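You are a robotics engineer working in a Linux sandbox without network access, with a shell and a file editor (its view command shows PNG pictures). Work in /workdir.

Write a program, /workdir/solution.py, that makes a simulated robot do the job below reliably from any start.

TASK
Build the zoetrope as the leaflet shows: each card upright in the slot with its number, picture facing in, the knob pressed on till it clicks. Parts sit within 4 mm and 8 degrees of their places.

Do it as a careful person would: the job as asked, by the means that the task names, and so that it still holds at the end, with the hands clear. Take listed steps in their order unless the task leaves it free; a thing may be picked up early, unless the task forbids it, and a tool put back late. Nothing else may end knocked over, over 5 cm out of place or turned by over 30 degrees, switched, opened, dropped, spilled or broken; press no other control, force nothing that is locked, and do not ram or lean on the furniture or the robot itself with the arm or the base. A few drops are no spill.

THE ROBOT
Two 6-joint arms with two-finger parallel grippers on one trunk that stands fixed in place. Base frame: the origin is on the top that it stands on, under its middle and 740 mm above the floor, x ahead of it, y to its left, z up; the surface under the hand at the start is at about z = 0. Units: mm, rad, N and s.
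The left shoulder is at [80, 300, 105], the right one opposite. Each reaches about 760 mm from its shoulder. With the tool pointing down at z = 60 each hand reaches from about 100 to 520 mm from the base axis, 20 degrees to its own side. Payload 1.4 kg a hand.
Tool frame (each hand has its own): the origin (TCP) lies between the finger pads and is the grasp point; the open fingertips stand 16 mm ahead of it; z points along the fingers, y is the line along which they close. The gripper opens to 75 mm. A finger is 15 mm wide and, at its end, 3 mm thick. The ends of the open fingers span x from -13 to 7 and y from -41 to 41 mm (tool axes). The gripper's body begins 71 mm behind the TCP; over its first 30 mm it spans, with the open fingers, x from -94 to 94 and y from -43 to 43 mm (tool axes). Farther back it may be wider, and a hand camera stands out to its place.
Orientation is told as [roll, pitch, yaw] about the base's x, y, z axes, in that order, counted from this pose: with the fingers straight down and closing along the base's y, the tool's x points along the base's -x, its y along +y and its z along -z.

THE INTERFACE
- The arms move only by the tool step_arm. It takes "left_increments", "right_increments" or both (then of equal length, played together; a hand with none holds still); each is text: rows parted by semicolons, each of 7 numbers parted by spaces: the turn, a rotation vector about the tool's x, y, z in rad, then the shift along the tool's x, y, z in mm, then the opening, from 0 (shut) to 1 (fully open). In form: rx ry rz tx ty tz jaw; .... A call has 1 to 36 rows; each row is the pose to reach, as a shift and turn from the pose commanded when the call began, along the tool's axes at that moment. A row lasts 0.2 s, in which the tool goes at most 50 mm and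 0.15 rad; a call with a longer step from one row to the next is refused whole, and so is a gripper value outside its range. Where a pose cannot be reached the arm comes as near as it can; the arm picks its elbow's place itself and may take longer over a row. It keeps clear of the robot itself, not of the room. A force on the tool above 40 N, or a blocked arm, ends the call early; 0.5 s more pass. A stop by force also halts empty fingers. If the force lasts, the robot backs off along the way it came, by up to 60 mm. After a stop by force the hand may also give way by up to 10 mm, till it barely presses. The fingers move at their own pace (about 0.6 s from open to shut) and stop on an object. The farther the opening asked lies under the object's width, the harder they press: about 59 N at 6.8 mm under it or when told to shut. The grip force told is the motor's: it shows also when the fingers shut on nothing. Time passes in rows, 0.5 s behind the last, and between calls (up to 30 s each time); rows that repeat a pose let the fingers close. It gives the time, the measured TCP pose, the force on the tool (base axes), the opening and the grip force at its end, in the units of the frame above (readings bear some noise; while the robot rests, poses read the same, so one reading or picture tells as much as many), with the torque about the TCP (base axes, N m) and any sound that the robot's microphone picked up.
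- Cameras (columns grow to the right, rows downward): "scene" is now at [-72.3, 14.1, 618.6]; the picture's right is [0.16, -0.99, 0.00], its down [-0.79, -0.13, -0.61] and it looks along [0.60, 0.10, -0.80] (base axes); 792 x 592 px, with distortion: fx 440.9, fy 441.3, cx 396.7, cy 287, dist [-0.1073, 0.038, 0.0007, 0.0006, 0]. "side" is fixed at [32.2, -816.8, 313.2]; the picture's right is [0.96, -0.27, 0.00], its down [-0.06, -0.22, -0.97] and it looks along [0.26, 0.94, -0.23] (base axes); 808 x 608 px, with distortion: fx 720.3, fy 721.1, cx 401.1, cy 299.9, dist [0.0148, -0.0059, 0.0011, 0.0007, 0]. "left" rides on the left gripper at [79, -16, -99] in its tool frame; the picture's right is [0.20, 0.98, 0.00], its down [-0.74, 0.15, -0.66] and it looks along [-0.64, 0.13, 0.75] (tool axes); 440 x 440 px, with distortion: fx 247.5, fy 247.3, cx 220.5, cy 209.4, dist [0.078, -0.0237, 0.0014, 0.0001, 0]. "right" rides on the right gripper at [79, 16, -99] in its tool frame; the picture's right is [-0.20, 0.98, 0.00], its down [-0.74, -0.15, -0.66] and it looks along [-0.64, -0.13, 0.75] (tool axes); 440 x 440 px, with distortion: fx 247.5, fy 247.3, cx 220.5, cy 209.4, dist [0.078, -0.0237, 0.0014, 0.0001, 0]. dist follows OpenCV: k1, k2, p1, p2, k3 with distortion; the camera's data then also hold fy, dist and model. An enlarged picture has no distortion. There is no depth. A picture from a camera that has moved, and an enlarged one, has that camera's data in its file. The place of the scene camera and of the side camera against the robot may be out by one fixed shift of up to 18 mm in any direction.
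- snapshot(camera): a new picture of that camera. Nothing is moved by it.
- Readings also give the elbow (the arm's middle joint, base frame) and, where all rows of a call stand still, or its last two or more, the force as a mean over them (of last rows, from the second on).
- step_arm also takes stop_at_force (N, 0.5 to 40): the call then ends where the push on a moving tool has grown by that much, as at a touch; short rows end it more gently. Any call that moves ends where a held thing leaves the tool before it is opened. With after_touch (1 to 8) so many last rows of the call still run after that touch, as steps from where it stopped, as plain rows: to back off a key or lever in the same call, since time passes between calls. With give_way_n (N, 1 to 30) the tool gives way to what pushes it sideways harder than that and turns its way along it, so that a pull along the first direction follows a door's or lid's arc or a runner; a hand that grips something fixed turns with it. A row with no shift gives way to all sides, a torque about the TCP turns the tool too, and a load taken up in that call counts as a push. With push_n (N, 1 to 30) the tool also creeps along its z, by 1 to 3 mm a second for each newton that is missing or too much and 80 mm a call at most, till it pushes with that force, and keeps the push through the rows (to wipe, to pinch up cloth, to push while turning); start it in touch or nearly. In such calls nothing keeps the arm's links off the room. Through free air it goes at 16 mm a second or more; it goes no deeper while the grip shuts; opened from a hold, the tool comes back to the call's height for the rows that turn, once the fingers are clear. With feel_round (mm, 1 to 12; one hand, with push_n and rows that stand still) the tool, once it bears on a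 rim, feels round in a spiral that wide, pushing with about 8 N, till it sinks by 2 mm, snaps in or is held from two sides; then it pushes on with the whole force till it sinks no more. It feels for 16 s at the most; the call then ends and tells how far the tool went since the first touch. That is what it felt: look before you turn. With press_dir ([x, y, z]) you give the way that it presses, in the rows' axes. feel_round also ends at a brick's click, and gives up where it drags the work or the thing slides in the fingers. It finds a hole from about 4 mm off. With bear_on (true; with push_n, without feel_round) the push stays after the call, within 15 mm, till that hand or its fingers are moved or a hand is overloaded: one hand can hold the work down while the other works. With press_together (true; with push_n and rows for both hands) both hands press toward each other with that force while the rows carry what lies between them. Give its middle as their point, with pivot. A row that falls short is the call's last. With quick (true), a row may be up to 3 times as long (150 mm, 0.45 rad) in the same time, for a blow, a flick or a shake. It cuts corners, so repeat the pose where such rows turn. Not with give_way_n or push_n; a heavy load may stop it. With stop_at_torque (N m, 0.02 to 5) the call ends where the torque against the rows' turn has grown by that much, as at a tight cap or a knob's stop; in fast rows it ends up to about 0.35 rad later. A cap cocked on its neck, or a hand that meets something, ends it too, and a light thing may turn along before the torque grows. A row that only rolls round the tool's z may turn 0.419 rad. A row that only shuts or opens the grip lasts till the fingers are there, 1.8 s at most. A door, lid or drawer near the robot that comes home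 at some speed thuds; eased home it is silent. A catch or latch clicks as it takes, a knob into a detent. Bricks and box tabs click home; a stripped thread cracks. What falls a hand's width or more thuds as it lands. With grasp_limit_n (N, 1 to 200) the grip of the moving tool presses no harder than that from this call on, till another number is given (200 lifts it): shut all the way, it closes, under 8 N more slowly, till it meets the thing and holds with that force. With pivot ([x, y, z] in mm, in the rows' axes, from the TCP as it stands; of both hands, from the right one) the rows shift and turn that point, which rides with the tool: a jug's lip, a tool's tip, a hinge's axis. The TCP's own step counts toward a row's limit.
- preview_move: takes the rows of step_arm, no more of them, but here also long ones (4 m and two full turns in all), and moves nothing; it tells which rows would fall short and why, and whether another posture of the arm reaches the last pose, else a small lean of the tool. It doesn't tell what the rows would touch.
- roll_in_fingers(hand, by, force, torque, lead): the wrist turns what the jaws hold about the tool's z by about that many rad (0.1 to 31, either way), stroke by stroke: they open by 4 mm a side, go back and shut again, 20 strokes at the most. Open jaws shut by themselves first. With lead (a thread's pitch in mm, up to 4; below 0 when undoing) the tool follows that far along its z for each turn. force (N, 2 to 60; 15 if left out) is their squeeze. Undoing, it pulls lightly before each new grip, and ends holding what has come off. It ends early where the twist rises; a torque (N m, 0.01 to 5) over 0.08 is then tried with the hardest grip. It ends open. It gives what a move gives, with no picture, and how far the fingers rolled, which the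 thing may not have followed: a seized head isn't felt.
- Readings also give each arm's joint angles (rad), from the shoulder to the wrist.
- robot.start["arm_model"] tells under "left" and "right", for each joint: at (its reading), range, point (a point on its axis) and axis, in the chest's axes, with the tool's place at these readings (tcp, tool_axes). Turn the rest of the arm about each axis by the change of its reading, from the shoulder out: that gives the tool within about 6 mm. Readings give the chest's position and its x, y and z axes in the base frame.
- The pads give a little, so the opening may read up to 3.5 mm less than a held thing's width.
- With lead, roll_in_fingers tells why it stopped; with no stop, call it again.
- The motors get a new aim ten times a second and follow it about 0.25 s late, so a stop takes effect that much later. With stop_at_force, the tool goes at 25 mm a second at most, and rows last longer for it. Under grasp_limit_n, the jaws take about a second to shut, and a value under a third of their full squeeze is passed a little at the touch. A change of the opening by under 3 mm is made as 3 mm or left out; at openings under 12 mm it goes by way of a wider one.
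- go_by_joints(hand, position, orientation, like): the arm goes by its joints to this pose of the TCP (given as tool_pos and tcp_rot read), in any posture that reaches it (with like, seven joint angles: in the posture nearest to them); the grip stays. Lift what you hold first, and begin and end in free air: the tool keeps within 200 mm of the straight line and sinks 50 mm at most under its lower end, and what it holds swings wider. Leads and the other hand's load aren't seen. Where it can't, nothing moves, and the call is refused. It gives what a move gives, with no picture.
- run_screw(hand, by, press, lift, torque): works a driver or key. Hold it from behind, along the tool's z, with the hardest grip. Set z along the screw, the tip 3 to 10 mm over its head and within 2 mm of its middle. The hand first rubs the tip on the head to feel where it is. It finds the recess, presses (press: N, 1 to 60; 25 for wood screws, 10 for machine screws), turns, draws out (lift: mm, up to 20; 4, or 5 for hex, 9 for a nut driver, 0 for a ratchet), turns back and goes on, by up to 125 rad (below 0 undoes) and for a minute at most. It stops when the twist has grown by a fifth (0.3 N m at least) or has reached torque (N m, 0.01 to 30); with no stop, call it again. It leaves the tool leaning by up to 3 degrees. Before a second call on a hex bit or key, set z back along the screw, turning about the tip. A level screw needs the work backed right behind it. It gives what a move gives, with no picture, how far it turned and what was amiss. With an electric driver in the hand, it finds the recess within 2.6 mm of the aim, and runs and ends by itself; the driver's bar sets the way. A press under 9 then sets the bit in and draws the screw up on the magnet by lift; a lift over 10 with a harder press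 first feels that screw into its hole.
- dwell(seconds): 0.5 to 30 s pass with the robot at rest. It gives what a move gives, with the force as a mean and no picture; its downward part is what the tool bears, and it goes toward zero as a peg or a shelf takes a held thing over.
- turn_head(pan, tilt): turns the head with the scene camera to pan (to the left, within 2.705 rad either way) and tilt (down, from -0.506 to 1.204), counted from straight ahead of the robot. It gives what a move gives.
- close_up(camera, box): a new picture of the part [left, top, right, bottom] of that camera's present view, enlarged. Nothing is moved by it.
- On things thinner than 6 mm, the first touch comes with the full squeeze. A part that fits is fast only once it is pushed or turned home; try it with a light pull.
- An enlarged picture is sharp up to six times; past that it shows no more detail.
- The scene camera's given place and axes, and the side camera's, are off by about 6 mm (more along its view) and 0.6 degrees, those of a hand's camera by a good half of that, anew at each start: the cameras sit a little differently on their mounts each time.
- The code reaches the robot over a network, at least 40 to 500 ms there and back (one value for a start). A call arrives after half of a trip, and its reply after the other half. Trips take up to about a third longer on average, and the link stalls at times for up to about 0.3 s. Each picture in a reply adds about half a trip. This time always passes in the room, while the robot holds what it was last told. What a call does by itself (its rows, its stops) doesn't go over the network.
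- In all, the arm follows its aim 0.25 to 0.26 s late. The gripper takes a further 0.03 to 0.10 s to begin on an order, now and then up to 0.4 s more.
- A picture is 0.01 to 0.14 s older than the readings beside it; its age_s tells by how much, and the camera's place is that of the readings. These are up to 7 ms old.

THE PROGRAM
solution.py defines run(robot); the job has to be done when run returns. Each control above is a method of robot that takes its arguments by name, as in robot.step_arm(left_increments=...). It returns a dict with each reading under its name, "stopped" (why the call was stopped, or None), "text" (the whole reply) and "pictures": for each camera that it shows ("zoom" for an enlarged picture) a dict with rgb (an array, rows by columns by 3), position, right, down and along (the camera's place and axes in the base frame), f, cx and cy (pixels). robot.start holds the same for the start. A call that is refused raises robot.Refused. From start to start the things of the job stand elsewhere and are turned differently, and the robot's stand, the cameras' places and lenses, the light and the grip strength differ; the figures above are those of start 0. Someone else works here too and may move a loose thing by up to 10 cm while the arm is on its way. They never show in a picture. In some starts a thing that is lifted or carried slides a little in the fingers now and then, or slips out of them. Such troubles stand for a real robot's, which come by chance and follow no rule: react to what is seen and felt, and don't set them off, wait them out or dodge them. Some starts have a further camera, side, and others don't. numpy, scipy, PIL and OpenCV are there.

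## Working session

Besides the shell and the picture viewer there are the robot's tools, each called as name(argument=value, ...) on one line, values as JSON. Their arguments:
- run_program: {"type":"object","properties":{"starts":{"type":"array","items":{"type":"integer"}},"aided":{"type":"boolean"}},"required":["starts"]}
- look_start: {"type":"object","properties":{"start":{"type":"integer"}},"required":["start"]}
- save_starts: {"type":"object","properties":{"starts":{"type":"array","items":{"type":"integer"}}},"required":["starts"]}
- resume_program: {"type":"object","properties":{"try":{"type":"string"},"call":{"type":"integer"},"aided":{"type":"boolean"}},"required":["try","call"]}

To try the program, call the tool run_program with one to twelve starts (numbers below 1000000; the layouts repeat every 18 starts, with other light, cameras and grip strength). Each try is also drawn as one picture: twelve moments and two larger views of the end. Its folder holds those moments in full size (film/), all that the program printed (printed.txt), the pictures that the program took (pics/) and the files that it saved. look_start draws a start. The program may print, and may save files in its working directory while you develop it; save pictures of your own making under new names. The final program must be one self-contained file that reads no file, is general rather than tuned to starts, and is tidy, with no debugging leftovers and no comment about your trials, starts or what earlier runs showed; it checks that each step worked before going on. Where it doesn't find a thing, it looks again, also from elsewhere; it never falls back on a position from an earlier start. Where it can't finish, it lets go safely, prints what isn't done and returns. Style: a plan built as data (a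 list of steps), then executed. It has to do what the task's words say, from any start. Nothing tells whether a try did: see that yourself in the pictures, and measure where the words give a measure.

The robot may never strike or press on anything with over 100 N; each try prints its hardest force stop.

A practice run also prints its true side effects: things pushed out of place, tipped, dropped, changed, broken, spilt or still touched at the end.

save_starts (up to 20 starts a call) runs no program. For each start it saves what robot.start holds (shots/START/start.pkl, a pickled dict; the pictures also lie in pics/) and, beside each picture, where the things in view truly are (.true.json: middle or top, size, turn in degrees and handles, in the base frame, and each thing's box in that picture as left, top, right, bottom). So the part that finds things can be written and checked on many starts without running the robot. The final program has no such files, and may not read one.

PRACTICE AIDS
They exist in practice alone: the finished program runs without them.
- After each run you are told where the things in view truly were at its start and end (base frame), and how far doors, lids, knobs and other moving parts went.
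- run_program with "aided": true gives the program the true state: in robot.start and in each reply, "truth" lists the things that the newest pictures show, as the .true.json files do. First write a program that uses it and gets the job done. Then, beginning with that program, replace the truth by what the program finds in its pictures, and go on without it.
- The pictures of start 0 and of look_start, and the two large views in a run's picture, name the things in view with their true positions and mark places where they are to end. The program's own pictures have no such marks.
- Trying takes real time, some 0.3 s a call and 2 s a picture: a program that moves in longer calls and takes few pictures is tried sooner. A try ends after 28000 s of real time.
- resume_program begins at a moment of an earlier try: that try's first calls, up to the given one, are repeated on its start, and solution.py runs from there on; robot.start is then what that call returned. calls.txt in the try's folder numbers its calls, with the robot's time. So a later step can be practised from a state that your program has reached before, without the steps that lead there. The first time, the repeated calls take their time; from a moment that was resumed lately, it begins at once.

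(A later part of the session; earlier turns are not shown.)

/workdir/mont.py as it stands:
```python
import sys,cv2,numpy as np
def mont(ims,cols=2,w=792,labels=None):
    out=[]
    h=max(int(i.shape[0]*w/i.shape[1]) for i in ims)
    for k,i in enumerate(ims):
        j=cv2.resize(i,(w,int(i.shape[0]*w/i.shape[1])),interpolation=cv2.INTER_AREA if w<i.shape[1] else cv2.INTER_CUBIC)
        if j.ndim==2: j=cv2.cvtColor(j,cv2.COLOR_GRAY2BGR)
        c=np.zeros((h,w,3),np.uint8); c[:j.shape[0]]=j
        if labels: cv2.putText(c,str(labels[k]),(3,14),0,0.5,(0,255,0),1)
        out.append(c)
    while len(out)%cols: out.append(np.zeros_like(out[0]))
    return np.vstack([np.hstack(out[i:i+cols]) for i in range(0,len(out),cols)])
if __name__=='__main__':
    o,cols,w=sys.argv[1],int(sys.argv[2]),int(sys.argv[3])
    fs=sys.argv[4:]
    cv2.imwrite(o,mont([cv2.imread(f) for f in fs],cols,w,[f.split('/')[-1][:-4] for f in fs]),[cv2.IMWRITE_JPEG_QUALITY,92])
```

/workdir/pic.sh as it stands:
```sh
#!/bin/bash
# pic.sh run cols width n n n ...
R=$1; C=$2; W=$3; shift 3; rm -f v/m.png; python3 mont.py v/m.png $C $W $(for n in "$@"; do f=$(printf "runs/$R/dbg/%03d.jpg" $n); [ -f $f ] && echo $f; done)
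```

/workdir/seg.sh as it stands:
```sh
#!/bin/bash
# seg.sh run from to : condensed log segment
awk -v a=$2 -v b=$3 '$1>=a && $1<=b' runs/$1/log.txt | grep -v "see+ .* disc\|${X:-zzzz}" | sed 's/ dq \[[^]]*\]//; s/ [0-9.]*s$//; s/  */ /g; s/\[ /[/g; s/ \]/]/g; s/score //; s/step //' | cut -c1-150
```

View /workdir/v/m.png

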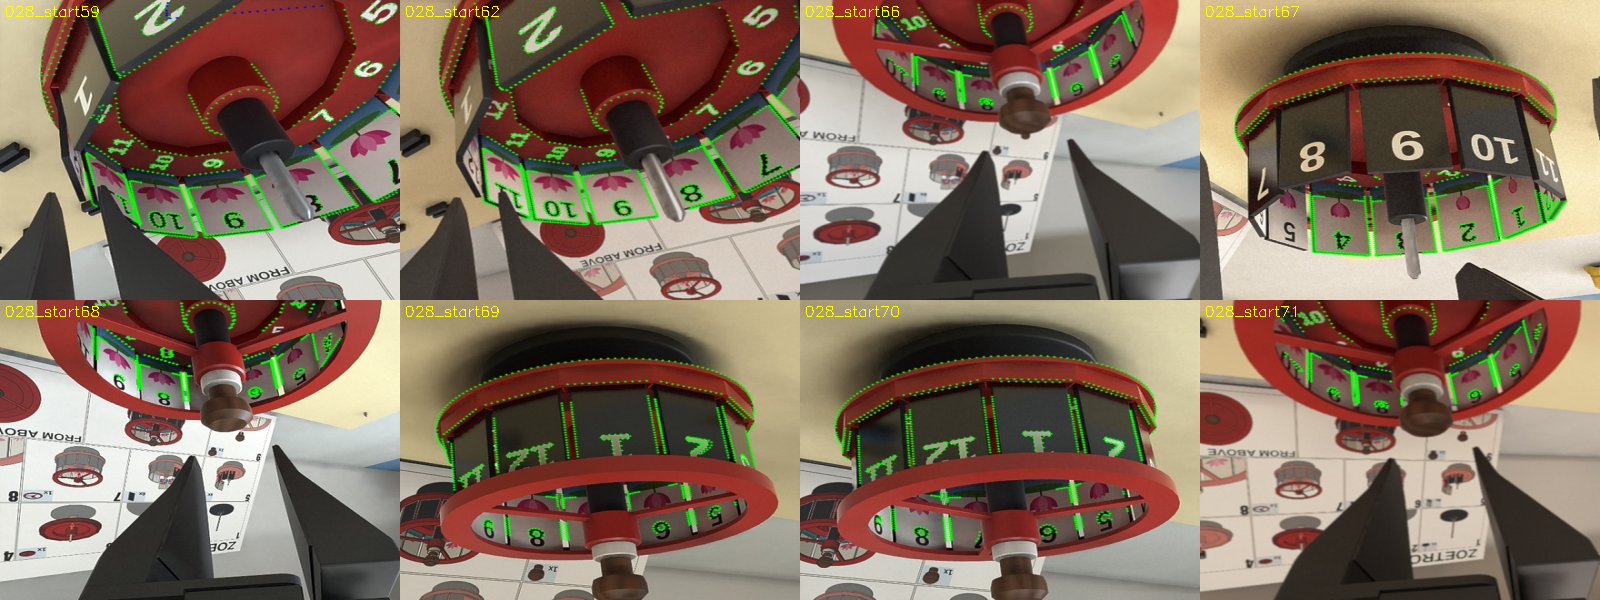

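```bash
cd /workdir && grep SAVED runs/028_start62/log.txt | tail -5; X="see .* stand\|see .* board" ./seg.sh 028_start62 505 600
```

```text
503 SAVED 19 real 1469 sim 643 cpu 71
506 SAVED 20 real 1475 sim 643 cpu 73
532 SAVED 21 real 1553 sim 685 cpu 77
554 SAVED 22 real 1617 sim 724 cpu 81
702 SAVED 23 real 2249 sim 1032 cpu 155
506 see scene disc 0.68/0.69 n 335 sur 2.5 [0.1 0.2 0.3] [-0.1 0.1 -0.1]
506 see left disc 0.63/0.64 n 264 sur 1.7 [0. 0. -0.1] [-0.2 0.2 0.1]
506 see right disc 0.66/0.65 n 319 sur 0.3 [-0. -0.1 -0.] [-0. 0.1 -0.1]
506 see scene card 1 0.73/0.74 n 110 sur 0.9 [1.1 -0.1 -1.4] [0.6 -0.2 0.8]
506 see left card 1 0.85/0.82 n 86 sur 4.1 [0.7 -0.4 0.5] [-0.2 -0.9 0.2]
506 see right card 2 0.66/0.69 n 96 sur 0.4 [-0.1 0.4 0.7] [0.2 0. 0.2]
506 see+ right card 2 0.66/0.69 n 97 sur 0.1 [-0.1 0.4 0.8] [0.2 -0. 0.2]
506 see scene card 2 0.90/0.92 n 73 sur 1.4 [-0.9 -0.4 1.8] [-0.4 -0.3 -0.2]
506 see left card 3 0.55/0.57 n 113 sur 0.2 [-0.2 0. 0.] [0.2 0.2 0.5]
506 see+ left card 3 0.55/0.57 n 113 sur 0.1 [-0.2 0.3 0.1] [0.2 0.2 0.6]
506 see right card 3 0.96/0.96 n 17 sur 1.3 [0. 0.3 0.5] [-0.5 0. -0.3]
506 see scene card 3 nothing
506 see left card 4 0.74/0.76 n 113 sur 0.6 [-0.1 1. 0.8] [-0.1 0.3 0.2]
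506 see scene card 4 0.76/0.75 n 74 sur 7.3 [-1.4 0.4 2.3] [0.7 0.1 1.5]
506 see left card 5 0.78/0.78 n 118 sur 0.2 [0.2 0.1 -0.2] [0.5 0.4 -0.1]
506 see right card 5 nothing
506 see left card 6 0.75/0.77 n 117 sur 3.3 [0.2 -0.1 -0.2] [-3.4 2.2 -0.3]
506 see scene card 6 0.96/0.96 n 121 sur 3.3 [0.5 0.4 -0.5] [-0.3 0.3 0.6]
506 see right card 6 0.88/0.89 n 18 sur 0.7 [-0.1 -0.1 -0.2] [-0. 0.1 0.]
506 see scene card 7 0.96/0.94 n 162 sur 0.9 [0.7 0.7 -0.6] [-0.4 0.9 0.3]
506 see right card 7 0.86/0.83 n 129 sur 1.3 [0.2 -0.2 -0.5] [-0.1 0.4 0.]
506 see right card 8 0.67/0.78 n 114 sur 0.6 [0.1 0.2 -0.1] [0. 1.1 0.6]
506 see+ right card 8 0.67/0.78 n 113 sur 0.3 [0.3 0.3 -0.2] [0. 1.2 1.6]
506 see left card 8 0.90/0.89 n 118 sur 7.9 [-0.3 -0.5 0.3] [-0.6 -0.5 -2.1]
506 see scene card 8 0.91/0.92 n 51 sur 2.2 [0.2 0.6 -0.1] [0.3 -0.2 0.1]
506 see right card 9 0.82/0.84 n 163 sur 0.5 [-0.3 0.4 0.3] [0.1 0.7 -0.5]
506 see left card 9 0.82/0.75 n 139 sur 1.7 [-0. 0.6 0.2] [0.3 0. 0.9]
506 see scene card 9 nothing
506 see right card 10 0.88/0.85 n 189 sur 0.6 [-0.1 0.4 0.3] [0.2 0.6 -0.6]
506 see left card 10 0.78/0.77 n 133 sur 2.0 [-0. 0.7 0.4] [0. -0.4 0.7]
506 see scene card 10 nothing
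506 see left card 11 0.85/0.74 n 165 sur 1.2 [0.2 0.5 0.4] [0.4 0.2 -1.1]
506 see right card 11 0.69/0.69 n 117 sur 5.6 [-0.2 0.5 0.6] [-0.4 -0.5 1.7]
506 see left card 12 0.84/0.80 n 134 sur 0.5 [0. -0.1 0.6] [0.6 -0. 0.2]
506 see scene card 12 0.71/0.70 n 77 sur 0.2 [0.1 -0. 0.1] [0.2 -0.1 0.]
506 skew card 1 0.18 [-0.3 0.4 0.5] r[0.1 0.9 0.8]
506 skew card 2 0.24 [-0.1 -0.1 0.7] r[0.1 0.3 -0.]
506 skew card 3 0.13 [0.1 -0.1 0.3] r[0.3 0.1 0.3]
506 skew card 4 0.19 [0.3 -0.5 0.3] r[0.2 -0.5 1.4]
506 skew card 5 0.21 [0. -0.3 -0.3] r[0.4 -0.5 -0.1]
506 skew card 6 0.79 [0.1 0.2 0.] r[0.3 4.3 0.1]
506 skew card 7 0.25 [0.1 0.4 0.1] r[0.1 1.3 0.2]
506 skew card 8 0.11 [-0.2 0.1 0.3] r[-0.2 0.4 -1.3]
506 skew card 9 0.17 [0. 0.4 0.] r[-0.1 0.7 0.3]
506 skew card 10 0.17 [-0. 0.4 0.2] r[-0.1 0.3 -0.1]
506 skew card 11 0.16 [-0.1 0.5 0.4] r[0.2 -0.1 0.4]
506 skew card 12 0.20 [0. 0.1 0.5] r[-0.3 0.8 0.2]
506 SAVED 20 real 1475 sim 643 cpu 73
506 PICK ring left cost 4.4 lean 30 at [436.3 214.9 9.7] q [-0.2 0.2 2. 0.4 -0. -0.1] to [359.2 26.5 108.3] [-0.7 0.2 1.6 0.8 -0. -0.]
507 drive right by [-173. -125.9 65.3] short [0.4 -0.7 -1.8] F [-1.1, -1.3, -3.5] w 75.0
508 drive left by [143.9 -8.3 -109.5] short [0.3 0.7 -2.] F [-2.7, 0.8, 0.5] w 42.0
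509 see left ring 0.86/0.81 n 314 sur 0.3 [0.6 1.3 -0.4] [0.2 -0. 0.1]
510 drive left by [0.6 1.6 -35.9] short [1. 1.1 -0.3] F [-4.5, 1.4, -0.4] w 42.0
511 see left ring 0.84/0.85 n 323 sur 0.6 [-0.5 -0.7 0.1] [-0. -0. -0.2]
512 grip left 0 -> 24.8 35.4
513 drive left by [0.2 0. 30.] short [-0.1 -0.6 -0.1] F [0.3, -0.3, -3.4] w 24.8
514 see left ring 0.86/0.90 n 307 sur 0.0 [-0.2 -0. 0.] [0.1 -0. 0.]
514 in hand [0.1 0.3 -0.2] r[-0.2 -0.1 0.1]
515 drive left by [-71.3 -186.1 130.9] short [-0.1 2.1 1.4] F [4.4, -3.3, 3.2] w 24.8
516 see right disc 0.64/0.65 n 253 sur 5.0 [0. 0.2 0.8] [-0.1 0.2 -0.1]
516 see right sleeve 0.62/0.63 n 101 sur 5.5 [4.7 4.2 -2.4] [-0.1 0.3 -0.]
516 see+ right sleeve 0.60/0.62 n 108 sur 6.5 [3.9 3.6 -1.9] [1.7 -1.8 -0.2]
516 see right ring 0.82/0.76 n 303 sur 0.2 [0.7 -0.4 -0.8] [-0.1 0.2 0.]
517 see scene disc 0.68/0.68 n 335 sur 1.0 [0.1 0.2 0.1] [0. 0. -0.]
517 see scene sleeve 0.50/0.51 n 85 sur 0.7 [1.3 0.2 -1.6] [-0. 0. -0.]
517 see+ scene sleeve 0.55/0.55 n 85 sur 0.7 [1.8 0.4 -2.1] [0.2 -0. -0.2]
517 see scene ring 0.73/0.69 n 274 sur 1.3 [-0.3 0.5 0.7] [0.1 -0.1 0.1]
517 rel ring [1.1 -2.3 158.1] r[-0.4 0.2 0.] 0.51
518 drive left by [-1.4 2. -20.3] short [0.5 1.4 -0.9] F [4.5, -4.2, 2.2] w 24.8
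519 see right sleeve 0.63/0.63 n 104 sur 5.0 [4. 3.6 -1.9] [-0.2 -0.2 -0.1]
519 see+ right sleeve 0.63/0.64 n 99 sur 5.3 [5.5 4.8 -2.6] [-0.1 -0.4 -0.9]
519 see right ring 0.89/0.83 n 192 sur 0.5 [-0.9 -0.3 0.3] [0.1 0.1 -0.]
519 see+ right ring 0.89/0.83 n 191 sur 1.6 [-0.9 -0.3 0.3] [0.1 0.1 1.9]
520 see scene sleeve 0.47/0.45 n 103 sur 4.5 [5.8 0.1 -7.] [-0.5 0.1 -0.4]
520 see+ scene sleeve 0.51/0.40 n 120 sur 4.8 [1.2 -0.1 -0.8] [-1.4 -2.3 -0.8]
520 see scene ring 0.72/0.70 n 260 sur 0.8 [-0.3 0.4 0.5] [0. -0. 0.]
520 rel ring [-0.6 -1.3 138.7] r[-0.1 -0.3 -0.] 0.44
521 drive left by [0.7 1.2 -0.9] short [0.1 1.5 -2.5] F [-2.7, 2.2, -3.2] w 24.8
522 see right sleeve 0.66/0.67 n 102 sur 5.3 [4.7 4.1 -2.3] [-0.1 -0.2 -0.]
522 see+ right sleeve 0.65/0.66 n 102 sur 5.2 [5.5 4.8 -2.7] [-0.1 -0.3 -0.7]
522 see right ring 0.87/0.81 n 195 sur 1.6 [-0.4 -0.6 0.5] [0. -0.1 0.1]
522 see+ right ring 0.87/0.81 n 195 sur 4.4 [-0.3 -0.6 0.5] [0. -0.1 3.]
523 see scene sleeve 0.55/0.56 n 105 sur 3.7 [5.4 -0.1 -6.5] [-0.5 0. -0.2]
523 see+ scene sleeve 0.56/0.57 n 105 sur 3.2 [5.6 -0.1 -6.8] [-0.8 0.1 -0.4]
523 see scene ring 0.71/0.69 n 266 sur 1.6 [-0.9 -0.1 1.1] [-0. -0.2 0.]
523 rel ring [0. -1.9 140.7] r[-0.3 -0.3 0.] 0.36
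524 drive left by [0.1 1.7 -2.8] short [0.1 0.6 -0.9] F [2.1, -2.1, 2.0] w 24.8
525 see right sleeve 0.64/0.65 n 101 sur 6.0 [5.3 4.8 -2.8] [-0. -0.1 0.]
525 see+ right sleeve 0.63/0.64 n 100 sur 5.4 [5.4 5. -2.9] [0.2 -0.2 -0.6]
525 see right ring 0.86/0.79 n 197 sur 2.2 [-0.7 -0.7 -0.1] [0.1 -0. -0.1]
525 see+ right ring 0.87/0.80 n 196 sur 4.7 [-0.7 -0.8 -0.1] [0.1 -0. 2.8]
525 rel ring [-0.1 -0.8 138.5] r[-0. -0. 0.] 0.39
526 drive left by [-0. 0.7 -13.7] short [-0.4 -0.8 -1.4] F [4.1, -4.1, 2.1] w 24.8
527 see right sleeve 0.36/0.29 n 36 sur 8.8 [6.4 5.9 -3.6] [0.1 0. 0.3]
527 see+ right sleeve 0.35/0.26 n 36 sur 4.9 [5.1 4.7 -3.3] [-0.4 0. -0.1]
527 see right ring 0.85/0.78 n 196 sur 2.9 [-1.3 -1.3 -0.3] [0.1 0. 0.1]
527 see+ right ring 0.85/0.78 n 196 sur 4.1 [-1.3 -1.4 -0.3] [0.1 0. 2.]
528 see scene sleeve 0.54/0.53 n 85 sur 4.6 [6.9 0.1 -8.2] [-0.3 -0.1 -0.2]
528 see+ scene sleeve 0.52/0.50 n 110 sur 4.3 [3.5 0.1 -4.2] [1.5 -1.5 2.2]
528 see scene ring 0.71/0.68 n 253 sur 0.8 [-0.8 -0.2 0.6] [-0. -0.1 0.1]
528 rel ring [-0.3 -0.1 125.8] r[-0.1 -0.2 -0.] 0.42
529 drive left by [0.2 -0.1 -24.3] short [-0.1 -0.2 -2.2] F [-3.6, 2.1, -2.8] w 24.8
530 grip left 37.8 -> 37.8 0.1
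531 drive left by [0.2 0. 30.5] short [-0.3 -0.2 0.] F [-3.2, 1.1, -2.3] w 37.8
532 see right disc 0.63/0.66 n 217 sur 1.2 [0.3 0.4 -0.1] [0. 0.2 0.1]
532 see right sleeve 0.55/0.52 n 36 sur 19.1 [10.1 9. -5.7] [0.3 0.3 0.1]
532 see+ right sleeve 0.58/0.55 n 36 sur 18.2 [9.8 8.9 -5.] [0.3 1.1 0.1]
532 see right ring 0.79/0.77 n 343 sur 14.1 [-0.8 -0.8 2.5] [1.9 -1. -0.1]
532 see+ right ring 0.79/0.75 n 345 sur 3.9 [-0.8 -0.8 2.5] [1.9 -1. -0.1]
532 rel ring [-0. -0.1 100.6] r[1.6 -0.8 0.] 0.33
532 SAVED 21 real 1553 sim 685 cpu 77
532 PICK washer right cost 6.1 lean 30 at [253.1 138.6 11.6] q [1.2 0.5 1.6 0.5 -0.1 -0.2] to [359.6 26.1 132.3] [0.9 0.3 1.4 0.9 -0. -0.1]
533 drive left by [-228.6 591.5 67.2] short [-0.7 1.1 -0.4] F [-2.0, -2.8, -3.8] w 37.8
534 drive right by [83.8 294.7 -142.6] short [0.1 -0.5 -0.7] F [1.2, 3.6, -0.7] w 35.5
535 see right washer 0.82/0.83 n 138 sur 2.3 [-3.9 -2.8 7.1] [0.3 0.2 -0.]
536 drive right by [-3.3 -2. -25.6] short [1. -1.2 0.1] F [-2.2, -7.1, -0.5] w 35.5
537 see right washer 0.74/0.79 n 145 sur 2.8 [-1.3 0.1 -1.1] [0.4 -0.5 -0.]
538 grip right 0 -> 18.7 35.4
539 drive right by [0.3 -0.7 30.] short [-3. -0.7 1.3] F [0.1, 3.1, -1.8] w 18.7
540 see right washer 0.76/0.72 n 107 sur 1.4 [-1.8 -0.6 0.7] [-0.4 0.1 0.]
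540 in hand [-0.9 -1.2 -0.9] r[-0.4 -0.4 -0.1]
541 drive right by [112.7 -113.5 122.2] short [-1.1 1.3 2.6] F [-1.3, -2.0, -3.1] w 18.7
542 drive left by [3.5 -431.1 -33.7] short [-0.5 0.1 0.5] F [2.0, -0.1, 2.8] w 74.8
543 see right sleeve 0.47/0.45 n 36 sur 24.1 [9. 5.9 -6.9] [0.3 -0.9 0.4]
543 see+ right sleeve 0.41/0.25 n 44 sur 21.0 [7.7 4.8 -20.1] [-0.8 0.2 0.2]
543 see right ring 0.76/0.71 n 292 sur 26.6 [-5.4 -3.7 4.] [-0.2 0.5 0.]
543 see+ right ring 0.75/0.64 n 293 sur 22.5 [-5.4 -3.7 4.1] [-0.2 0.5 0.]
543 see right washer 0.68/0.59 n 109 sur 1.5 [-1.4 -1.1 0.5] [-0.9 1.1 0.]
543 see+ right washer 0.71/0.58 n 117 sur 2.1 [-2.5 -1.6 0.7] [4.2 -4.2 -0.2]
544 see left sleeve 0.80/0.80 n 21 sur 0.6 [1.7 -1.4 -1.] [-0.1 0.1 -0.]
544 see left ring 0.70/0.66 n 356 sur 9.4 [0.4 0.9 -0.2] [0.4 -0.3 0.4]
544 see left washer 0.50/0.49 n 61 sur 5.7 [3.2 0.9 -1.7] [-0.4 -0.8 -0.1]
544 rel washer [-0.1 0.4 157.6] r[-1. 0.5 0.] 0.39
545 drive right by [-0.2 -0.5 -14.4] short [-0.2 -0.7 1.1] F [4.4, 4.7, 2.3] w 18.7
546 see right sleeve 0.62/0.62 n 45 sur 1.1 [1.2 0.6 -0.7] [-0.2 -0.1 -0.]
546 see+ right sleeve 0.62/0.62 n 45 sur 0.9 [1.1 0.5 -0.7] [-0.5 0.3 -0.]
546 see right ring 0.79/0.80 n 102 sur 4.6 [-1.5 -0.9 0.8] [0. -0.1 -0.]
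546 see right washer 0.76/0.74 n 106 sur 4.0 [-2.5 -1.7 1.5] [0.6 -0.1 -0.]
547 see left sleeve 0.78/0.75 n 23 sur 0.7 [1.1 -0.9 -0.6] [-0.3 0.2 -0.]
547 see left ring 0.73/0.73 n 262 sur 6.3 [-0.4 0.9 0.6] [0.3 -0.1 -0.1]
547 see left washer 0.67/0.57 n 56 sur 1.3 [0.3 0.3 -0.1] [0.3 -0.6 -0.]
547 rel washer [-0.1 0.9 141.7] r[0.6 -0.2 0.] 0.30
548 drive right by [0.1 -0.5 -11.5] short [-0.1 -0.4 1.1] F [1.2, 1.4, 2.0] w 18.7
549 see right sleeve 0.62/0.61 n 42 sur 3.9 [2.3 1.3 -1.5] [-0.3 -0.2 -0.1]
549 see+ right sleeve 0.61/0.61 n 42 sur 3.4 [2.3 1.2 -1.6] [-0.6 0.1 -0.1]
549 see right ring 0.84/0.83 n 76 sur 5.4 [-1.3 -0.8 -0.3] [-0.1 0.1 0.]
549 see right washer 0.76/0.72 n 98 sur 2.7 [-2.3 -1.6 1.3] [0.3 0.1 -0.]
550 see left sleeve 0.83/0.84 n 24 sur 1.2 [1.8 -1.6 -1.] [-0.2 0.2 -0.]
550 see left ring 0.78/0.77 n 248 sur 3.4 [-0.4 0.7 0.5] [0.2 -0.1 -0.]
550 see left washer 0.78/0.78 n 49 sur 1.1 [-1.2 0.3 0.6] [0. 0. -0.]
550 rel washer [0.1 0.3 130.1] r[0.3 -0.1 -0.] 0.28
551 drive right by [-0.2 -0.2 -4.6] short [0.2 -0.4 -0.7] F [0.5, -0.5, 5.8] w 18.7
552 grip right 31.7 -> 31.5 0.1
553 drive right by [0.2 -0.6 30.] short [-0.5 -0.5 0.4] F [-4.9, -4.1, -3.9] w 31.5
554 see right sleeve 0.51/0.48 n 32 sur 26.3 [6.6 5. -5.9] [0.4 -0.3 -0.1]
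554 see+ right sleeve 0.53/0.51 n 31 sur 28.0 [7.1 5.3 -8.1] [-0.4 0.5 -0.1]
554 see right ring 0.80/0.72 n 270 sur 16.3 [-3.2 -2.2 1.9] [-0.4 0.4 0.1]
554 see+ right ring 0.81/0.72 n 271 sur 12.5 [-3.2 -2.2 1.9] [-0.4 0.5 0.1]
554 see right washer 0.87/0.89 n 122 sur 5.6 [-3. -2.3 4.5] [0.6 -0.8 0.]
554 rel washer [-0. -0.1 124.4] r[0.2 -0.3 0.] 0.39
554 SAVED 22 real 1617 sim 724 cpu 81
554 PICK knob right cost 4.9 lean 35 at [182.2 142.3 0.2] q [1.3 0.4 1.8 0.3 -0. -0.1] to [359.6 25.9 140.4] [0.9 0.2 1.5 0.8 -0. -0.1]
555 drive left by [-3.8 433.1 31.6] short [-1.2 0.8 1.] F [-0.3, -4.5, -4.1] w 74.8
556 drive right by [-184.5 114.3 -113.4] short [0.5 -1.3 1.5] F [-2.2, -4.4, -0.2] w 39.7
557 see right knob 0.81/0.83 n 131 sur 0.1 [-0.4 -0.9 -0.4] [-0. -0.1 0.]
558 drive right by [-0.1 -1.3 -33.3] short [0.3 1. -0.1] F [0.9, 1.1, 2.3] w 39.7
559 see right knob 0.80/0.81 n 131 sur 0.6 [0.8 -0.2 -0.1] [0. -0.2 0.]
560 grip right 0 -> 23.3 35.0
561 drive right by [0.4 -0.7 30.] short [-0.8 -1.5 -0.4] F [-0.4, 0.9, -2.4] w 23.3
562 see right knob 0.88/0.90 n 97 sur 0.1 [-0.3 0. 0.1] [-0.1 -0.5 0.]
562 in hand [0.3 0.3 0.3] r[-0.1 -0.7 0.1]
563 drive right by [182.1 -117.2 135.3] short [-0.9 0.3 0.7] F [-4.0, -4.1, -4.0] w 23.3
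564 drive left by [2.1 -432.8 -32.4] short [-0. -0.3 0.] F [-0.4, -1.1, 1.5] w 74.8
565 see right sleeve 0.03/0.03 n 76 sur 0.3 [-0.9 -0.4 0.5] [-0. 0.1 -0.]
565 see+ right sleeve 0.19/0.16 n 75 sur 15.0 [-1.7 -0.3 -26.7] [-0.8 -1.4 -0.]
565 see right ring 0.28/0.17 n 241 sur 34.3 [7.9 5.2 -4.7] [1.5 -2.3 0.3]
565 see+ right ring 0.42/0.26 n 234 sur 10.6 [-5.1 -1.7 7.1] [0.4 0.9 0.1]
565 see right washer 0.17/0.15 n 120 sur 4.4 [-1.8 -1.7 1.9] [-0.3 0.2 0.1]
565 see+ right washer 0.24/0.20 n 123 sur 5.1 [2.9 0.6 5.4] [1.2 -0.7 0.2]
565 see right knob 0.75/0.74 n 96 sur 0.8 [1.2 0.8 -0.7] [0.1 -0. 0.]
566 see left sleeve 0.77/0.76 n 24 sur 1.3 [2.7 -2.1 -1.5] [-0. 0.1 -0.]
566 see left ring 0.69/0.64 n 342 sur 2.3 [-0.5 0.7 0.1] [0.2 -0.1 0.2]
566 see left washer 0.68/0.73 n 134 sur 2.8 [-3.2 2.5 1.6] [1. -0.3 0.]
566 see+ left washer 0.68/0.73 n 134 sur 1.7 [-3.4 2.7 1.7] [1.4 -0.5 0.]
566 see left knob nothing
566 see left knob 0.75/0.68 n 92 sur 4.1 [3.2 -8.1 -3.] [-0.3 -0.2 -0.]
567 see scene sleeve nothing
567 see+ scene sleeve nothing
567 see scene ring 0.84/0.82 n 319 sur 3.0 [-1.2 -0. 1.2] [0.1 -0.2 -0.]
567 see scene washer 0.84/0.84 n 126 sur 2.2 [-6.5 -0.2 7.3] [0.4 -0.6 0.]
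567 see scene knob 0.80/0.65 n 54 sur 2.0 [1.3 -1.7 -0.1] [0.5 0.5 -0.1]
567 rel knob [0.4 -0.2 158.8] r[-0.5 -0.7 -0.] 0.50
568 drive right by [-0.2 0.3 -15.7] short [0.8 -0.2 0.4] F [-1.5, -1.4, -0.4] w 23.3
569 see right sleeve 0.63/0.63 n 43 sur 3.7 [3.3 1.5 -1.4] [-0.3 -0.6 0.]
569 see+ right sleeve 0.63/0.63 n 42 sur 3.2 [3.1 1.3 -1.3] [-0.7 -0.2 0.2]
569 see right ring 0.87/0.87 n 117 sur 6.2 [-1.9 -1.2 0.9] [-0.6 0.2 -0.2]
569 see right washer 0.79/0.82 n 122 sur 3.7 [-2.5 -1.9 1.9] [0.9 -0.3 0.]
569 see right knob 0.72/0.70 n 97 sur 0.5 [0. 0.2 0.] [0.2 0.1 0.]
570 see left sleeve 0.80/0.81 n 23 sur 0.9 [2. -1.5 -1.1] [-0.2 0.2 -0.]
570 see left ring 0.77/0.75 n 225 sur 3.3 [-0.7 0.9 0.5] [0.2 -0.1 -0.1]
570 see left washer 0.73/0.78 n 134 sur 3.9 [-4.2 3.3 1.9] [0.9 -0.5 -0.]
570 see left knob 0.76/0.79 n 97 sur 1.0 [1.2 -0.4 -0.3] [-0.3 -0.2 -0.]
570 rel knob [-0.4 0.2 142.1] r[0.3 0.4 -0.] 0.29
571 drive right by [0.1 0.2 -8.6] short [1.2 -0.6 -0.3] F [4.6, 3.4, 1.9] w 23.3
572 see right sleeve 0.62/0.62 n 41 sur 6.3 [1.5 2.5 -1.5] [-0.1 -0.1 0.]
572 see+ right sleeve 0.63/0.63 n 42 sur 4.8 [1.5 2.5 -2.3] [-0.4 0.2 -0.2]
572 see right ring 0.86/0.85 n 95 sur 5.9 [-1.3 -0.7 0.8] [-0.3 -0.2 0.2]
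572 see right washer 0.77/0.80 n 104 sur 2.7 [-2.6 -1.7 1.6] [0.3 -0. 0.]
572 see right knob 0.69/0.68 n 97 sur 0.5 [-0.5 -0.2 0.2] [0.1 0.3 0.]
572 see+ right knob 0.69/0.68 n 98 sur 0.1 [-0.6 -0.2 0.2] [0.1 0.5 -0.]
573 see left sleeve 0.82/0.83 n 24 sur 1.5 [2.5 -2. -1.3] [-0.2 0.2 -0.]
573 see left ring 0.78/0.75 n 248 sur 1.8 [-0.6 0.7 0.3] [0.2 -0.1 -0.]
573 see left washer 0.69/0.76 n 118 sur 1.9 [-4. 3.1 1.7] [0.6 -0.3 -0.]
573 see+ left washer 0.67/0.75 n 121 sur 1.6 [-4.4 3.3 1.8] [1. -0.3 -0.1]
573 see left knob 0.78/0.79 n 75 sur 0.8 [0.6 -0. -0.2] [-0.2 0.1 0.]
573 rel knob [0. -0.3 133.2] r[0.1 0.2 0.] 0.26
574 drive right by [-0.1 0.4 0.3] short [-0.1 -0.8 -1.3] F [1.5, 0.6, 0.3] w 23.3
575 grip right 0 -> 23.3 59.4
575 BEAR right knob tilt 35
575 rel knob [0.1 0.5 134.7] r[-0.1 -0.2 0.] 0.41
576 drive right by [-0. 0.1 -4.2] short [-0.2 0.4 0.4] F [-1.0, -1.8, 9.8] w 23.3
577 drive right by [-0.2 0.4 0.4] short [0.5 0.3 1.7] F [-1.5, -1.9, 15.9] w 23.3
578 drive right by [0.5 0.3 1.7] short [0.7 0.1 3.2] F [-5.1, -5.2, 18.8] w 23.3
579 drive right by [0.7 0.1 3.2] short [1. 0.2 8.] F [-3.1, -4.3, 19.4] w 23.3
580 drive right by [0. -0. 1.5] short [-1.3 -0.5 -6.6] F [0.3, 0.1, 9.6] w 23.3
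581 grip right 36.3 -> 36.3 0.1
582 drive right by [0.2 -0.6 30.] short [-0.1 -1.2 -0.7] F [-3.4, -4.2, -3.8] w 36.3
583 drive right by [-195.8 -183. 4.5] short [-0.7 -0.9 -0.2] F [1.4, 0.7, 2.7] w 75.0
584 drive left by [225.5 -161.4 7.3] short [1.2 0.6 0.4] F [-0.5, 0.2, 0.1] w 0.0
585 see left knob 0.74/0.75 n 126 sur 1.2 [-0.2 0.3 0.8] [1. -0.4 -0.1]
586 drive left by [0.6 0.2 -27.9] short [0.6 -0.2 -1.] F [1.8, -2.7, 5.2] w 0.0
587 see left knob 0.71/0.73 n 120 sur 1.9 [0.5 0.2 -0.] [1.1 0.2 -0.1]
588 drive left by [1.1 -0.5 -0.9] short [1.8 0.1 -0.6] F [-4.2, 5.5, -1.7] w 0.0
589 see left knob 0.69/0.69 n 99 sur 11.2 [-0.5 -0.7 -0.5] [0.2 -0.1 0.1]
589 see+ left knob 0.69/0.70 n 99 sur 2.1 [-0.6 -0.6 -0.5] [0.3 -0. 0.1]
590 drive left by [1.4 -0.5 -1.1] short [0.6 0.6 -0.9] F [-3.7, 3.0, 0.0] w 0.0
591 see left knob 0.71/0.73 n 121 sur 3.1 [-0.6 0.4 -0.2] [0.8 0.2 -0.]
591 BEAR left None tilt 35
591 rel knob [-0. -0. 133.8] r[0.7 -0.1 -0.] 1.94
592 drive left by [-0. -0. -3.3] short [-0.2 -0.1 -1.5] F [-4.4, 4.8, 10.3] w 0.0
593 drive left by [-0.2 -0.1 -1.5] short [-1.3 -0.6 -0.3] F [-5.2, 3.4, 17.0] w 0.0
594 drive left by [-1.3 -0.6 -0.3] short [-1. -0.2 2.8] F [-3.2, 2.6, 20.7] w 0.0
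595 drive left by [-1. -0.2 2.8] short [-0.7 0.3 5.3] F [-5.3, 4.8, 21.5] w 0.0
596 drive left by [-0.7 0.3 5.3] short [-0. -1.2 7.6] F [-3.3, 3.5, 27.5] w 0.0
597 drive left by [-0. -1.2 7.6] short [-0.2 -1.4 9.] F [-4.9, 2.2, 35.5] w 0.0
598 drive left by [0. 0. 1.5] short [-4.9 4. -9.] F [-2.7, 0.7, 6.1] w 0.0
599 drive left by [0.2 0. 30.] short [-0.7 -1.8 0.3] F [2.0, -2.3, 2.5] w 0.0
600 see left sleeve 0.52/0.32 n 22 sur 0.7 [1.1 -0.9 -0.4] [-0.4 0.1 0.]
600 see+ left sleeve 0.51/0.34 n 24 sur 1.4 [1.8 -1.4 -0.5] [-1. 0.5 -0.]
600 see left ring 0.77/0.61 n 178 sur 1.2 [-0.2 0.3 1.] [-0.4 0. 0.2]
600 see left washer 0.72/0.71 n 50 sur 15.3 [4.3 -2. -3.7] [0.5 1.6 0.]
600 see+ left washer 0.75/0.77 n 50 sur 6.7 [-2.8 1.5 -3.2] [-1. -2.3 0.]
600 see left knob 0.69/0.65 n 104 sur 0.7 [-0.2 0.3 -0.7] [0.1 0. 0.]
600 see+ left knob 0.69/0.66 n 104 sur 0.2 [-0.2 0.3 -0.6] [0.2 0.1 0.]
600 rel knob [-0. 0.1 132.4] r[0.9 -0.2 -0.] 0.40
600 PRINT press the knob on till it clicks: the knob didn't click
```

```bash
cd /workdir && cat src/d_kit.py
```

```text
# ---------------------------------------------------------------- the kit (mm; each part's origin is the middle of its foot)

BOARD_HALF, BOARD_THICK = np.array([160.0, 400.0]), 10.0
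SPINDLE_TIP, STEM = 140.2, 13.9
SLOT_ANGLE, SLOT_RADIUS, SLOT_FLOOR, DISC_TOP, NUMBER_RADIUS = math.pi / 6, 68.1, 3.2, 13.4, 55.0
CARD_THICK, CARD_WIDTH, CARD_HEIGHT = 3.0, 32.0, 62.0
NUMBERS = range(1, 13)
CARDS = [f"card {n}" for n in NUMBERS]
STACK = ["collar", "disc", "sleeve", "ring", "washer", "knob"]

# Outlines of the digits 0 to 9, as (x, y) pairs of letters on a grid from a to z.
DIGITS = (
    "lziyfveqejfeibkaoarctevivputtwpz lvovqrqipgnelekfjkjs",
    "pzkzeverkukeeeeavavepe",
    "iyfwesjslunvpupropfgedeavavekelguovquvtxqz",
    "lzhxesislvnvpupqopkpklpkqiqgoemekfihehfcibpatcvfvjrnuquusyoz",
    "oznydjdfofoasasfwfwjtjtz osojij",
    "fzeljllmomqkqhpfnekfihehfdiblaqbudvgvktpqrmrkqkvuvuz",
    "lzixfuepejfgiclaoarbudvgvkunrqnqjpjsmvouqtuurypz lmomqkqgofmejhjk",
    "vzezevqvjhianapkvv",
    "lzhyfverhnekegeehboasbvevksnuqvutwry llolqkqgoelejgjj mvovptpqnplpkrku",
    "ozlzhxfveseohkmjqkpgnelejgfggckanarcufvjvqtvsx mvouqsponmkojqku",
)


def numeral(n, height):
    """Closed outlines of a number around the origin, with the ink on their left."""
    text = str(n)
    return [((np.array(list(loop.encode())).reshape(-1, 2) - 109.5) / 25 + (0.77 * (k - (len(text) - 1) / 2), 0)) * height
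            for k, digit in enumerate(text) for loop in DIGITS[int(digit)].split()]


def inked(loops, xy):
    """How much of each point (x, y) closed outlines cover, 0 to 1."""
    sheet = np.zeros((800, 800), np.uint8)
    cv2.fillPoly(sheet, [np.round(loop * 5 + 400).astype(np.int32) for loop in loops], 255)
    return sample(cv2.GaussianBlur(sheet, (0, 0), 2.5), xy * 5 + 400) / np.float32(255)


def slot_frame(n):
    """Where card n stands in the disc. A card's picture faces along its -x."""
    return spun(math.pi / 2 - SLOT_ANGLE * (n - 1)) @ frame(None, (SLOT_RADIUS, 0, SLOT_FLOOR))


SLOTS = {name: slot_frame(n) for name, n in zip(CARDS, NUMBERS)}


def dial():
    return [loop + slot_frame(n)[:2, 0] * NUMBER_RADIUS for n in NUMBERS for loop in numeral(n, 11 if n < 10 else 9)]


def bored(shape, r, z, up=1):
    shape.rim(r, z, (0, up), (-1, 0), (ANY, NONE, ANY))
    return shape


def bush_shape(cue, r, height, bore, creases=(0, 3)):
    shape = Shape(1.0)
    shape.turned([(r - 0.6, 0), (r, 0.6), (r, height - 0.6), (r - 0.6, height)], cue, creases)
    return bored(bored(shape, bore, 0, -1), bore, height)


def knob_shape():
    shape = Shape(1.0)
    shape.turned([(STEM / 2, 0), (STEM / 2, 12.15)], DARK, skip=(0, 1))
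    shape.rim(STEM / 2, 0, (0, -1), (1, 0), (ANY, DARK, NONE))
    shape.turned([(11.55, 12.15), (12.5, 20.9), (8.96, 25)], ANY)
    shape.backdrops = shape.solids[1:]
    return bored(shape, 3.5, 0, -1)


def stand_shape():
    shape = Shape(2.5)
    shape.turned([(54.8, 0), (54.8, 6.6), (53.85, 8), (10.9, 16.2)], DARK, skip=(3,))
    shape.turned([(11.3, 16.2), (11.3, 22)], ANY, skip=(0, 1))
    shape.turned([(3, z) for z in np.linspace(22, 122, 11)], ANY, skip=range(11))
    shape.pitch = 1.0
    shape.turned([(3, 122), (3, 137.1), (1.1, SPINDLE_TIP)], ANY, skip=(0,))
    return shape


def band(shape, inner, outer, low, high, pieces):
    half = math.tan(math.pi / pieces)
    piece = np.array([(r, s * r * half, z) for r in (inner, outer) for s in (-1, 1) for z in (low, high)])
    shape.solids += [Solid(apply(spun(2 * math.pi * k / pieces), piece)) for k in range(pieces)]


def ring_shape():
    shape = Shape(2.5)
    shape.rim(77.35, 0, (0, -1), (1, 0), (RED, RED, NONE))
    shape.rim(77.35, 9, (1, 0), (0, 1), (RED, RED, NONE))
    shape.rim(63.9, 9, (0, 1), (-1, 0), (RED, NONE, NONE))
    shape.turned([(12.75, 5.4), (12.75, 23.2), (11.95, 24)], RED, creases=(2,), skip=(0,))
    band(shape, 64, 76.6, 0, 9, 18)
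    for k in range(3):
        turn = rot(EZ * math.radians(30 + 120 * k))
        shape.solids.append(Solid(block((12, 64), (-2.87, 2.87), (5.4, 8.75)) @ turn.T))
        for s in (-1, 1):
            shape.line((16, 2.87 * s, 8.75), (58, 2.87 * s, 8.75), EZ, EY * s, (RED, NONE, NONE), turn)
    X = np.array([circle(r, 7.5, 360) for r in range(24, 54, 3)])
    spoke = block((0, 70), (-3.2, 3.2), (0,))[[0, 1, 3, 2]]
    shape.pattern = X, 1 - inked([apply(spun(math.radians(a)), spoke)[:, :2] for a in (30, 150, 270)], X[..., :2])
    return bored(shape, 3.2, 24)


def disc_shape():
    shape = Shape(3.0)
    shape.turned([(77.4, 0), (77.4, 4)], RED)
    shape.turned([(13.95, SLOT_FLOOR), (13.95, 33), (12.95, 34)], ANY, creases=(2,), skip=(0,))
    band(shape, 46, 74, SLOT_FLOOR, DISC_TOP, 12)
    for k in range(12):
        for x, y, face in ((74, 18, EX), (46, 11, -EX), (64.85, 14, (1, 0, 0.6)), (71.5, 14, (-1, 0, 0.6))):
            shape.line((x, -y, DISC_TOP), (x, y, DISC_TOP), EZ, face, (RED, NONE, RED), rot(EZ * k * SLOT_ANGLE))
    for loop in dial():
        shape.printed(np.insert(loop[::-1], 2, DISC_TOP + 0.2, axis=1), EZ, RED)
    X = np.array([circle(r, DISC_TOP, 360) for r in range(48, 63)])
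    shape.pattern = X, inked(dial(), X[..., :2])
    return bored(shape, 3.2, 34)


def card_number(n, s):
    """The outlines of the number on a card's front (s = -1) or back (s = 1), and the height of their middle."""
    return (numeral(n, 13.4), 52.5) if s < 0 else (numeral(n, 17.2 if n < 10 else 15.2), 48.6)


def card_shape(n=None):
    shape, water = Shape(2.5), 20.8
    for s, cue in ((-1, DARK), (1, WHITE)) if n else ():
        loops, z = card_number(n, s)
        for loop in loops:
            shape.printed(np.insert(loop * (s, 1) + (0, z), 0, 1.5 * s, axis=1), EX * s, cue)
    shape.pitch = 1.5
    for s, cues in ((-1, (ANY, SLATE, WHITE)), (1, (SLATE, SLATE, NONE))):
        shape.line((1.5 * s, -16, CARD_HEIGHT), (1.5 * s, 16, CARD_HEIGHT), EX * s, EZ, cues)
        shape.line((1.5 * s, -16, 0), (1.5 * s, 16, 0), EX * s, -EZ, (ANY, ANY, NONE))
        for t in (-1, 1):
            shape.line((1.5 * s, 16 * t, water), (1.5 * s, 16 * t, CARD_HEIGHT), EX * s, EY * t, cues)
            shape.line((1.5 * s, 16 * t, 0), (1.5 * s, 16 * t, water), EX * s, EY * t, (ANY, ANY, NONE))
        shape.painted((-1.5, 12 * s - 3.5, water), (-1.5, 12 * s + 3.5, water), -EX, DARK)
    shape.pitch = 0.6
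    for t, s in product((-1, 1), repeat=2):
        z = CARD_HEIGHT * (s > 0)
        shape.line((-0.9, 16 * t, z), (0.9, 16 * t, z), EY * t, EZ * s, (SLATE, SLATE, NONE))
    shape.solids.append(Solid(block((-1.5, 1.5), (-16, 16), (0, CARD_HEIGHT))))
    return shape


def board_shape():
    """The board that the kit lies on; its origin is the middle of its top."""
    shape = Shape(4.0)
    for k in range(4):
        x, y = BOARD_HALF[::-1] if k % 2 else BOARD_HALF
        shape.line((x, -y, 0), (x, y, 0), EZ, EX, (BUFF, NONE, NONE), rot(EZ * k * math.pi / 2))
        shape.line((x, -y, -BOARD_THICK), (x, y, -BOARD_THICK), EX, -EZ, (BUFF, NONE, NONE), rot(EZ * k * math.pi / 2))
    shape.solids.append(Solid(block(*np.outer(BOARD_HALF, (-1, 1)), (-BOARD_THICK, 0))))
    return shape


def plain_shape(*lumps):
    shape = Shape(1.0)
    shape.solids = [Solid(corners) for corners in lumps]
    return shape


# Bounds on a colour, as logarithms against the table's: brightness, red over green, green over blue.
BOARD_TONE = np.array([0.13, 0.07, 0.2])
BLACKISH = ((-9, -0.75), (-0.22, 0.24), (-0.3, 0.45))
REDDISH = ((-9, 0), (0.62, 9), (-0.3, 0.6))
GOLDEN = ((-1.5, 9), (-0.12, 0.48), (0.42, 9))
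BROWNISH = ((-9, -0.5), (0.2, 0.8), (0.02, 0.65))
WHITISH = ((-0.3, 9), (-0.15, 0.15), (-0.15, 0.16))
BLUISH = ((-2.2, 0.1), (-9, -0.17), (-0.6, 0.3))


@dataclass(frozen=True)
class Part:
    shape: Shape
    colour: tuple
    patch: float            # width of its coloured patch, seen from above
    width: float            # across the grip
    grip: float             # height of the grip over the foot
    height: float
    seat: float = 0.0       # height of the foot over the stand's, once built in
    reversible: bool = False
    recess: float = 0.0     # height of the bore's mouth over the foot
    weight: float = 0.1
    period: float = 2 * math.pi


PARTS = {
    "stand": Part(stand_shape(), BLACKISH, 100, 6, 0, SPINDLE_TIP),
    "collar": Part(bush_shape(GOLD, 11.85, 12, 3.5), GOLDEN, 22, 23.8, 9, 12, seat=26, reversible=True, weight=0.3),
    "disc": Part(disc_shape(), REDDISH, 140, 28, 22, 34, seat=38, weight=1.5),
    "sleeve": Part(bush_shape(DARK, 8.92, 32.8, 3.2), BLACKISH, 22, 18, 19, 32.8, seat=72, reversible=True),
    "ring": Part(ring_shape(), REDDISH, 150, 25.6, 19.5, 24, seat=98.5, recess=5.4, weight=0.6, period=2 * math.pi / 3),
    "washer": Part(bush_shape(ANY, 9.92, 7.8, 3.3, (1, 2)), WHITISH, 18, 20, 5.5, 7.8, seat=122.5, reversible=True),
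    "knob": Part(knob_shape(), BROWNISH, 24, 25, 19.5, 25, seat=130.5),
    **{name: Part(card_shape(n), BLUISH, 22, CARD_THICK, 51, CARD_HEIGHT) for name, n in zip(CARDS, NUMBERS)},
}
BOARD, ANY_CARD = board_shape(), card_shape()
HOLDER = plain_shape(block((-6, 6), (-13, 0, 13), (0, 10)))
PEG = plain_shape(rod((0, 0, 0), (0, 0, 9), 2.5))
PEG_PLACES = ((-110, 175, 0), (-110, 110, 0), (-125, 45, 0), (100, 350, 0))
LEAFLET = plain_shape([(175 + 0.56 * z + x, y, z - 10) for x in (0, 4) for y in range(-230, 231, 20) for z in range(0, 281, 20)])
ARM_BASE = plain_shape(block((-45, 0, 45), (-100, -50, 0, 50, 100), (0, 8)), rod((0, 0, 0), (0, 0, 135), 50, 7))


# ---------------------------------------------------------------- the hands (tool frame)

SIDES = {"left": 1, "right": -1}
CAMERAS = ("scene", *SIDES)
FULL_OPENING = 75.0
PAD, FINGERTIP = np.array([-0.5, 0.0, 11.5]), block((-6.7, 5.4), [0], [17.2])
LINKS = [plain_shape(rod((0, 0, -30), (0, 0, length + 30), r, 9)) for length, r in ((UPPER, 42), (FORE, 55), (WRIST, 42))]


def other(side):
    return "left" if side == "right" else "right"


@lru_cache(maxsize=200)
def hand_shape(width):
    shape = plain_shape(block((-105, -50, 5), (-43, 0, 43), (-95, -62)), rod((-44, 0, -95), (-44, 0, -190), 33, 3))
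    levels = ((17.2, -6.7, 2.8), (-10, -30.4, 7.7), (-35, -54, 18.1), (-62, -97, 35))
    for s in (-1, 1):
        def at(x, y, z):
            return np.array([x, s * (width / 2 + y), z])
        cues = (DARK, DARK, NONE)
        shape.line(at(4.43, -0.2, 16.68), at(-5.71, -0.2, 16.68), -s * EY, EZ, cues)
        shape.line(at(-6.71, -0.2, 16.68), at(-39.2, 1.18, -20), -s * EY, (-1, 0, 1), cues)
        shape.line(at(5.43, 3.2, 15), at(5.43, 7.65, -9.8), EX, (0, s, 0.2), cues)
        shape.line(at(5.43, 7.65, -9.8), at(5.43, 18.1, -35), EX, (0, s, 0.5), cues)
        shape.line(at(5.43, -0.2, 15), at(5.43, 1.18, -20), EX, -s * EY, cues)
        for pair in zip(levels, levels[1:]):
            shape.solids.append(Solid([at(x, y, z) for z, back, thick in pair for x in (back, 5.43) for y in (0.6 - 0.04 * z, thick)]))
    return shape


@lru_cache(maxsize=200)
def hand_balls(side, width):
    """Balls (x, y, z, radius) round the fingers, the gripper and the camera."""
    finger = np.array([(-1.5, 0, 10, 10), (1, 0, -22, 17), (-33, 6, -26, 14), (-64, 15, -59, 19), (3, 27, -59, 9)]) + (0, width / 2, 0, 0)
    half, s = np.vstack([finger, (-82, 27, -69, 22), (-14, 23, -77, 16)]), SIDES[side]
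    return np.vstack([half, half * (1, -1, 1, 1), (-44, 0, -120, 35), (82, -18 * s, -115, 19), (38, -2 * s, -118, 17)])


def camera_shape(side):
    y = -17 * SIDES[side]
    return plain_shape(block((72, 104), (y - 13, y + 13), (-131, -99)), rod((87, y, -125), (-17, 0, -135), 8, 5))
```

```bash
cd /workdir && ./pic.sh 028_start62 3 530 527 532 543 544 554 567 && cp v/m.png v/a.png; ls runs/028_start62/film | head -20; cat off.py
```

```text
00_0s.png
01_23s.png
02_70s.png
03_121s.png
04_189s.png
05_300s.png
06_419s.png
07_549s.png
08_679s.png
09_839s.png
10_921s.png
11_1032s.png
# offline harness: exec final.py + helpers to rebuild a Builder from a dbg pickle
import os, sys, pickle, time, glob, json
exec(open('/workdir/final.py').read())
np.set_printoptions(precision=1, suppress=True, linewidth=220)
def shape_named(n):
    return PARTS[n].shape if n in PARTS else dict(board=BOARD, holder=HOLDER, peg=PEG, leaflet=LEAFLET).get(n.split()[0])
def show(T): return '%s r%s' % (T[:3, 3], np.degrees(rotvec(T[:3, :3])))
def from_state(st):
    s = Builder.__new__(Builder); s.belief = Belief(); s.arms = {k: Arm(k) for k in SIDES}; s.at = s.belief.at
    vars(s.belief).update(st['belief']); vars(s).update(st.get('rest', {}))
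    for k, a in st['arms'].items(): vars(s.arms[k]).update(a)
    s.belief.shape = {n: shape_named(n) for n in st['shapes'] if shape_named(n)}
    s.spare_room = 4; s.variation = cycle((0, 0.13))
    return s
def load(run, n):
    pic, cam, st = pickle.load(open('/workdir/runs/%s/dbg/%03d.pkl' % (run, n), 'rb'))
    pic = dict(pic, rgb=cv2.imdecode(pic['rgb'], 1))
    return from_state(st), View(pic, cam)
def draw(s, view, name, M, shape=None, img=None, col=(0, 255, 0)):
    shape = shape or s.belief.shape[name]
    img = view.rgb[..., ::-1].copy() if img is None else img
    e = shape.outline(inv(M)[:3, 3]); uv = image_edges(view, M, *e[:3])[1][s.visibility(view.camera, name, shape)(M, e[0])]
    for p in uv[view.shows(uv)]: cv2.circle(img, tuple(np.round(p * 8).astype(int)), 6, col, -1, cv2.LINE_AA, 3)
    return img
def sheet(imgs, cols, w, out):
    imgs = [cv2.resize(i, (w, int(w * i.shape[0] / i.shape[1])), interpolation=cv2.INTER_AREA) for i in imgs]
    h = max(i.shape[0] for i in imgs); rows = -(-len(imgs) // cols); S = np.zeros((rows * h, cols * w, 3), np.uint8)
    for k, i in enumerate(imgs): S[k // cols * h:k // cols * h + i.shape[0], k % cols * w:k % cols * w + w] = i
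    cv2.imwrite(out, S)
```

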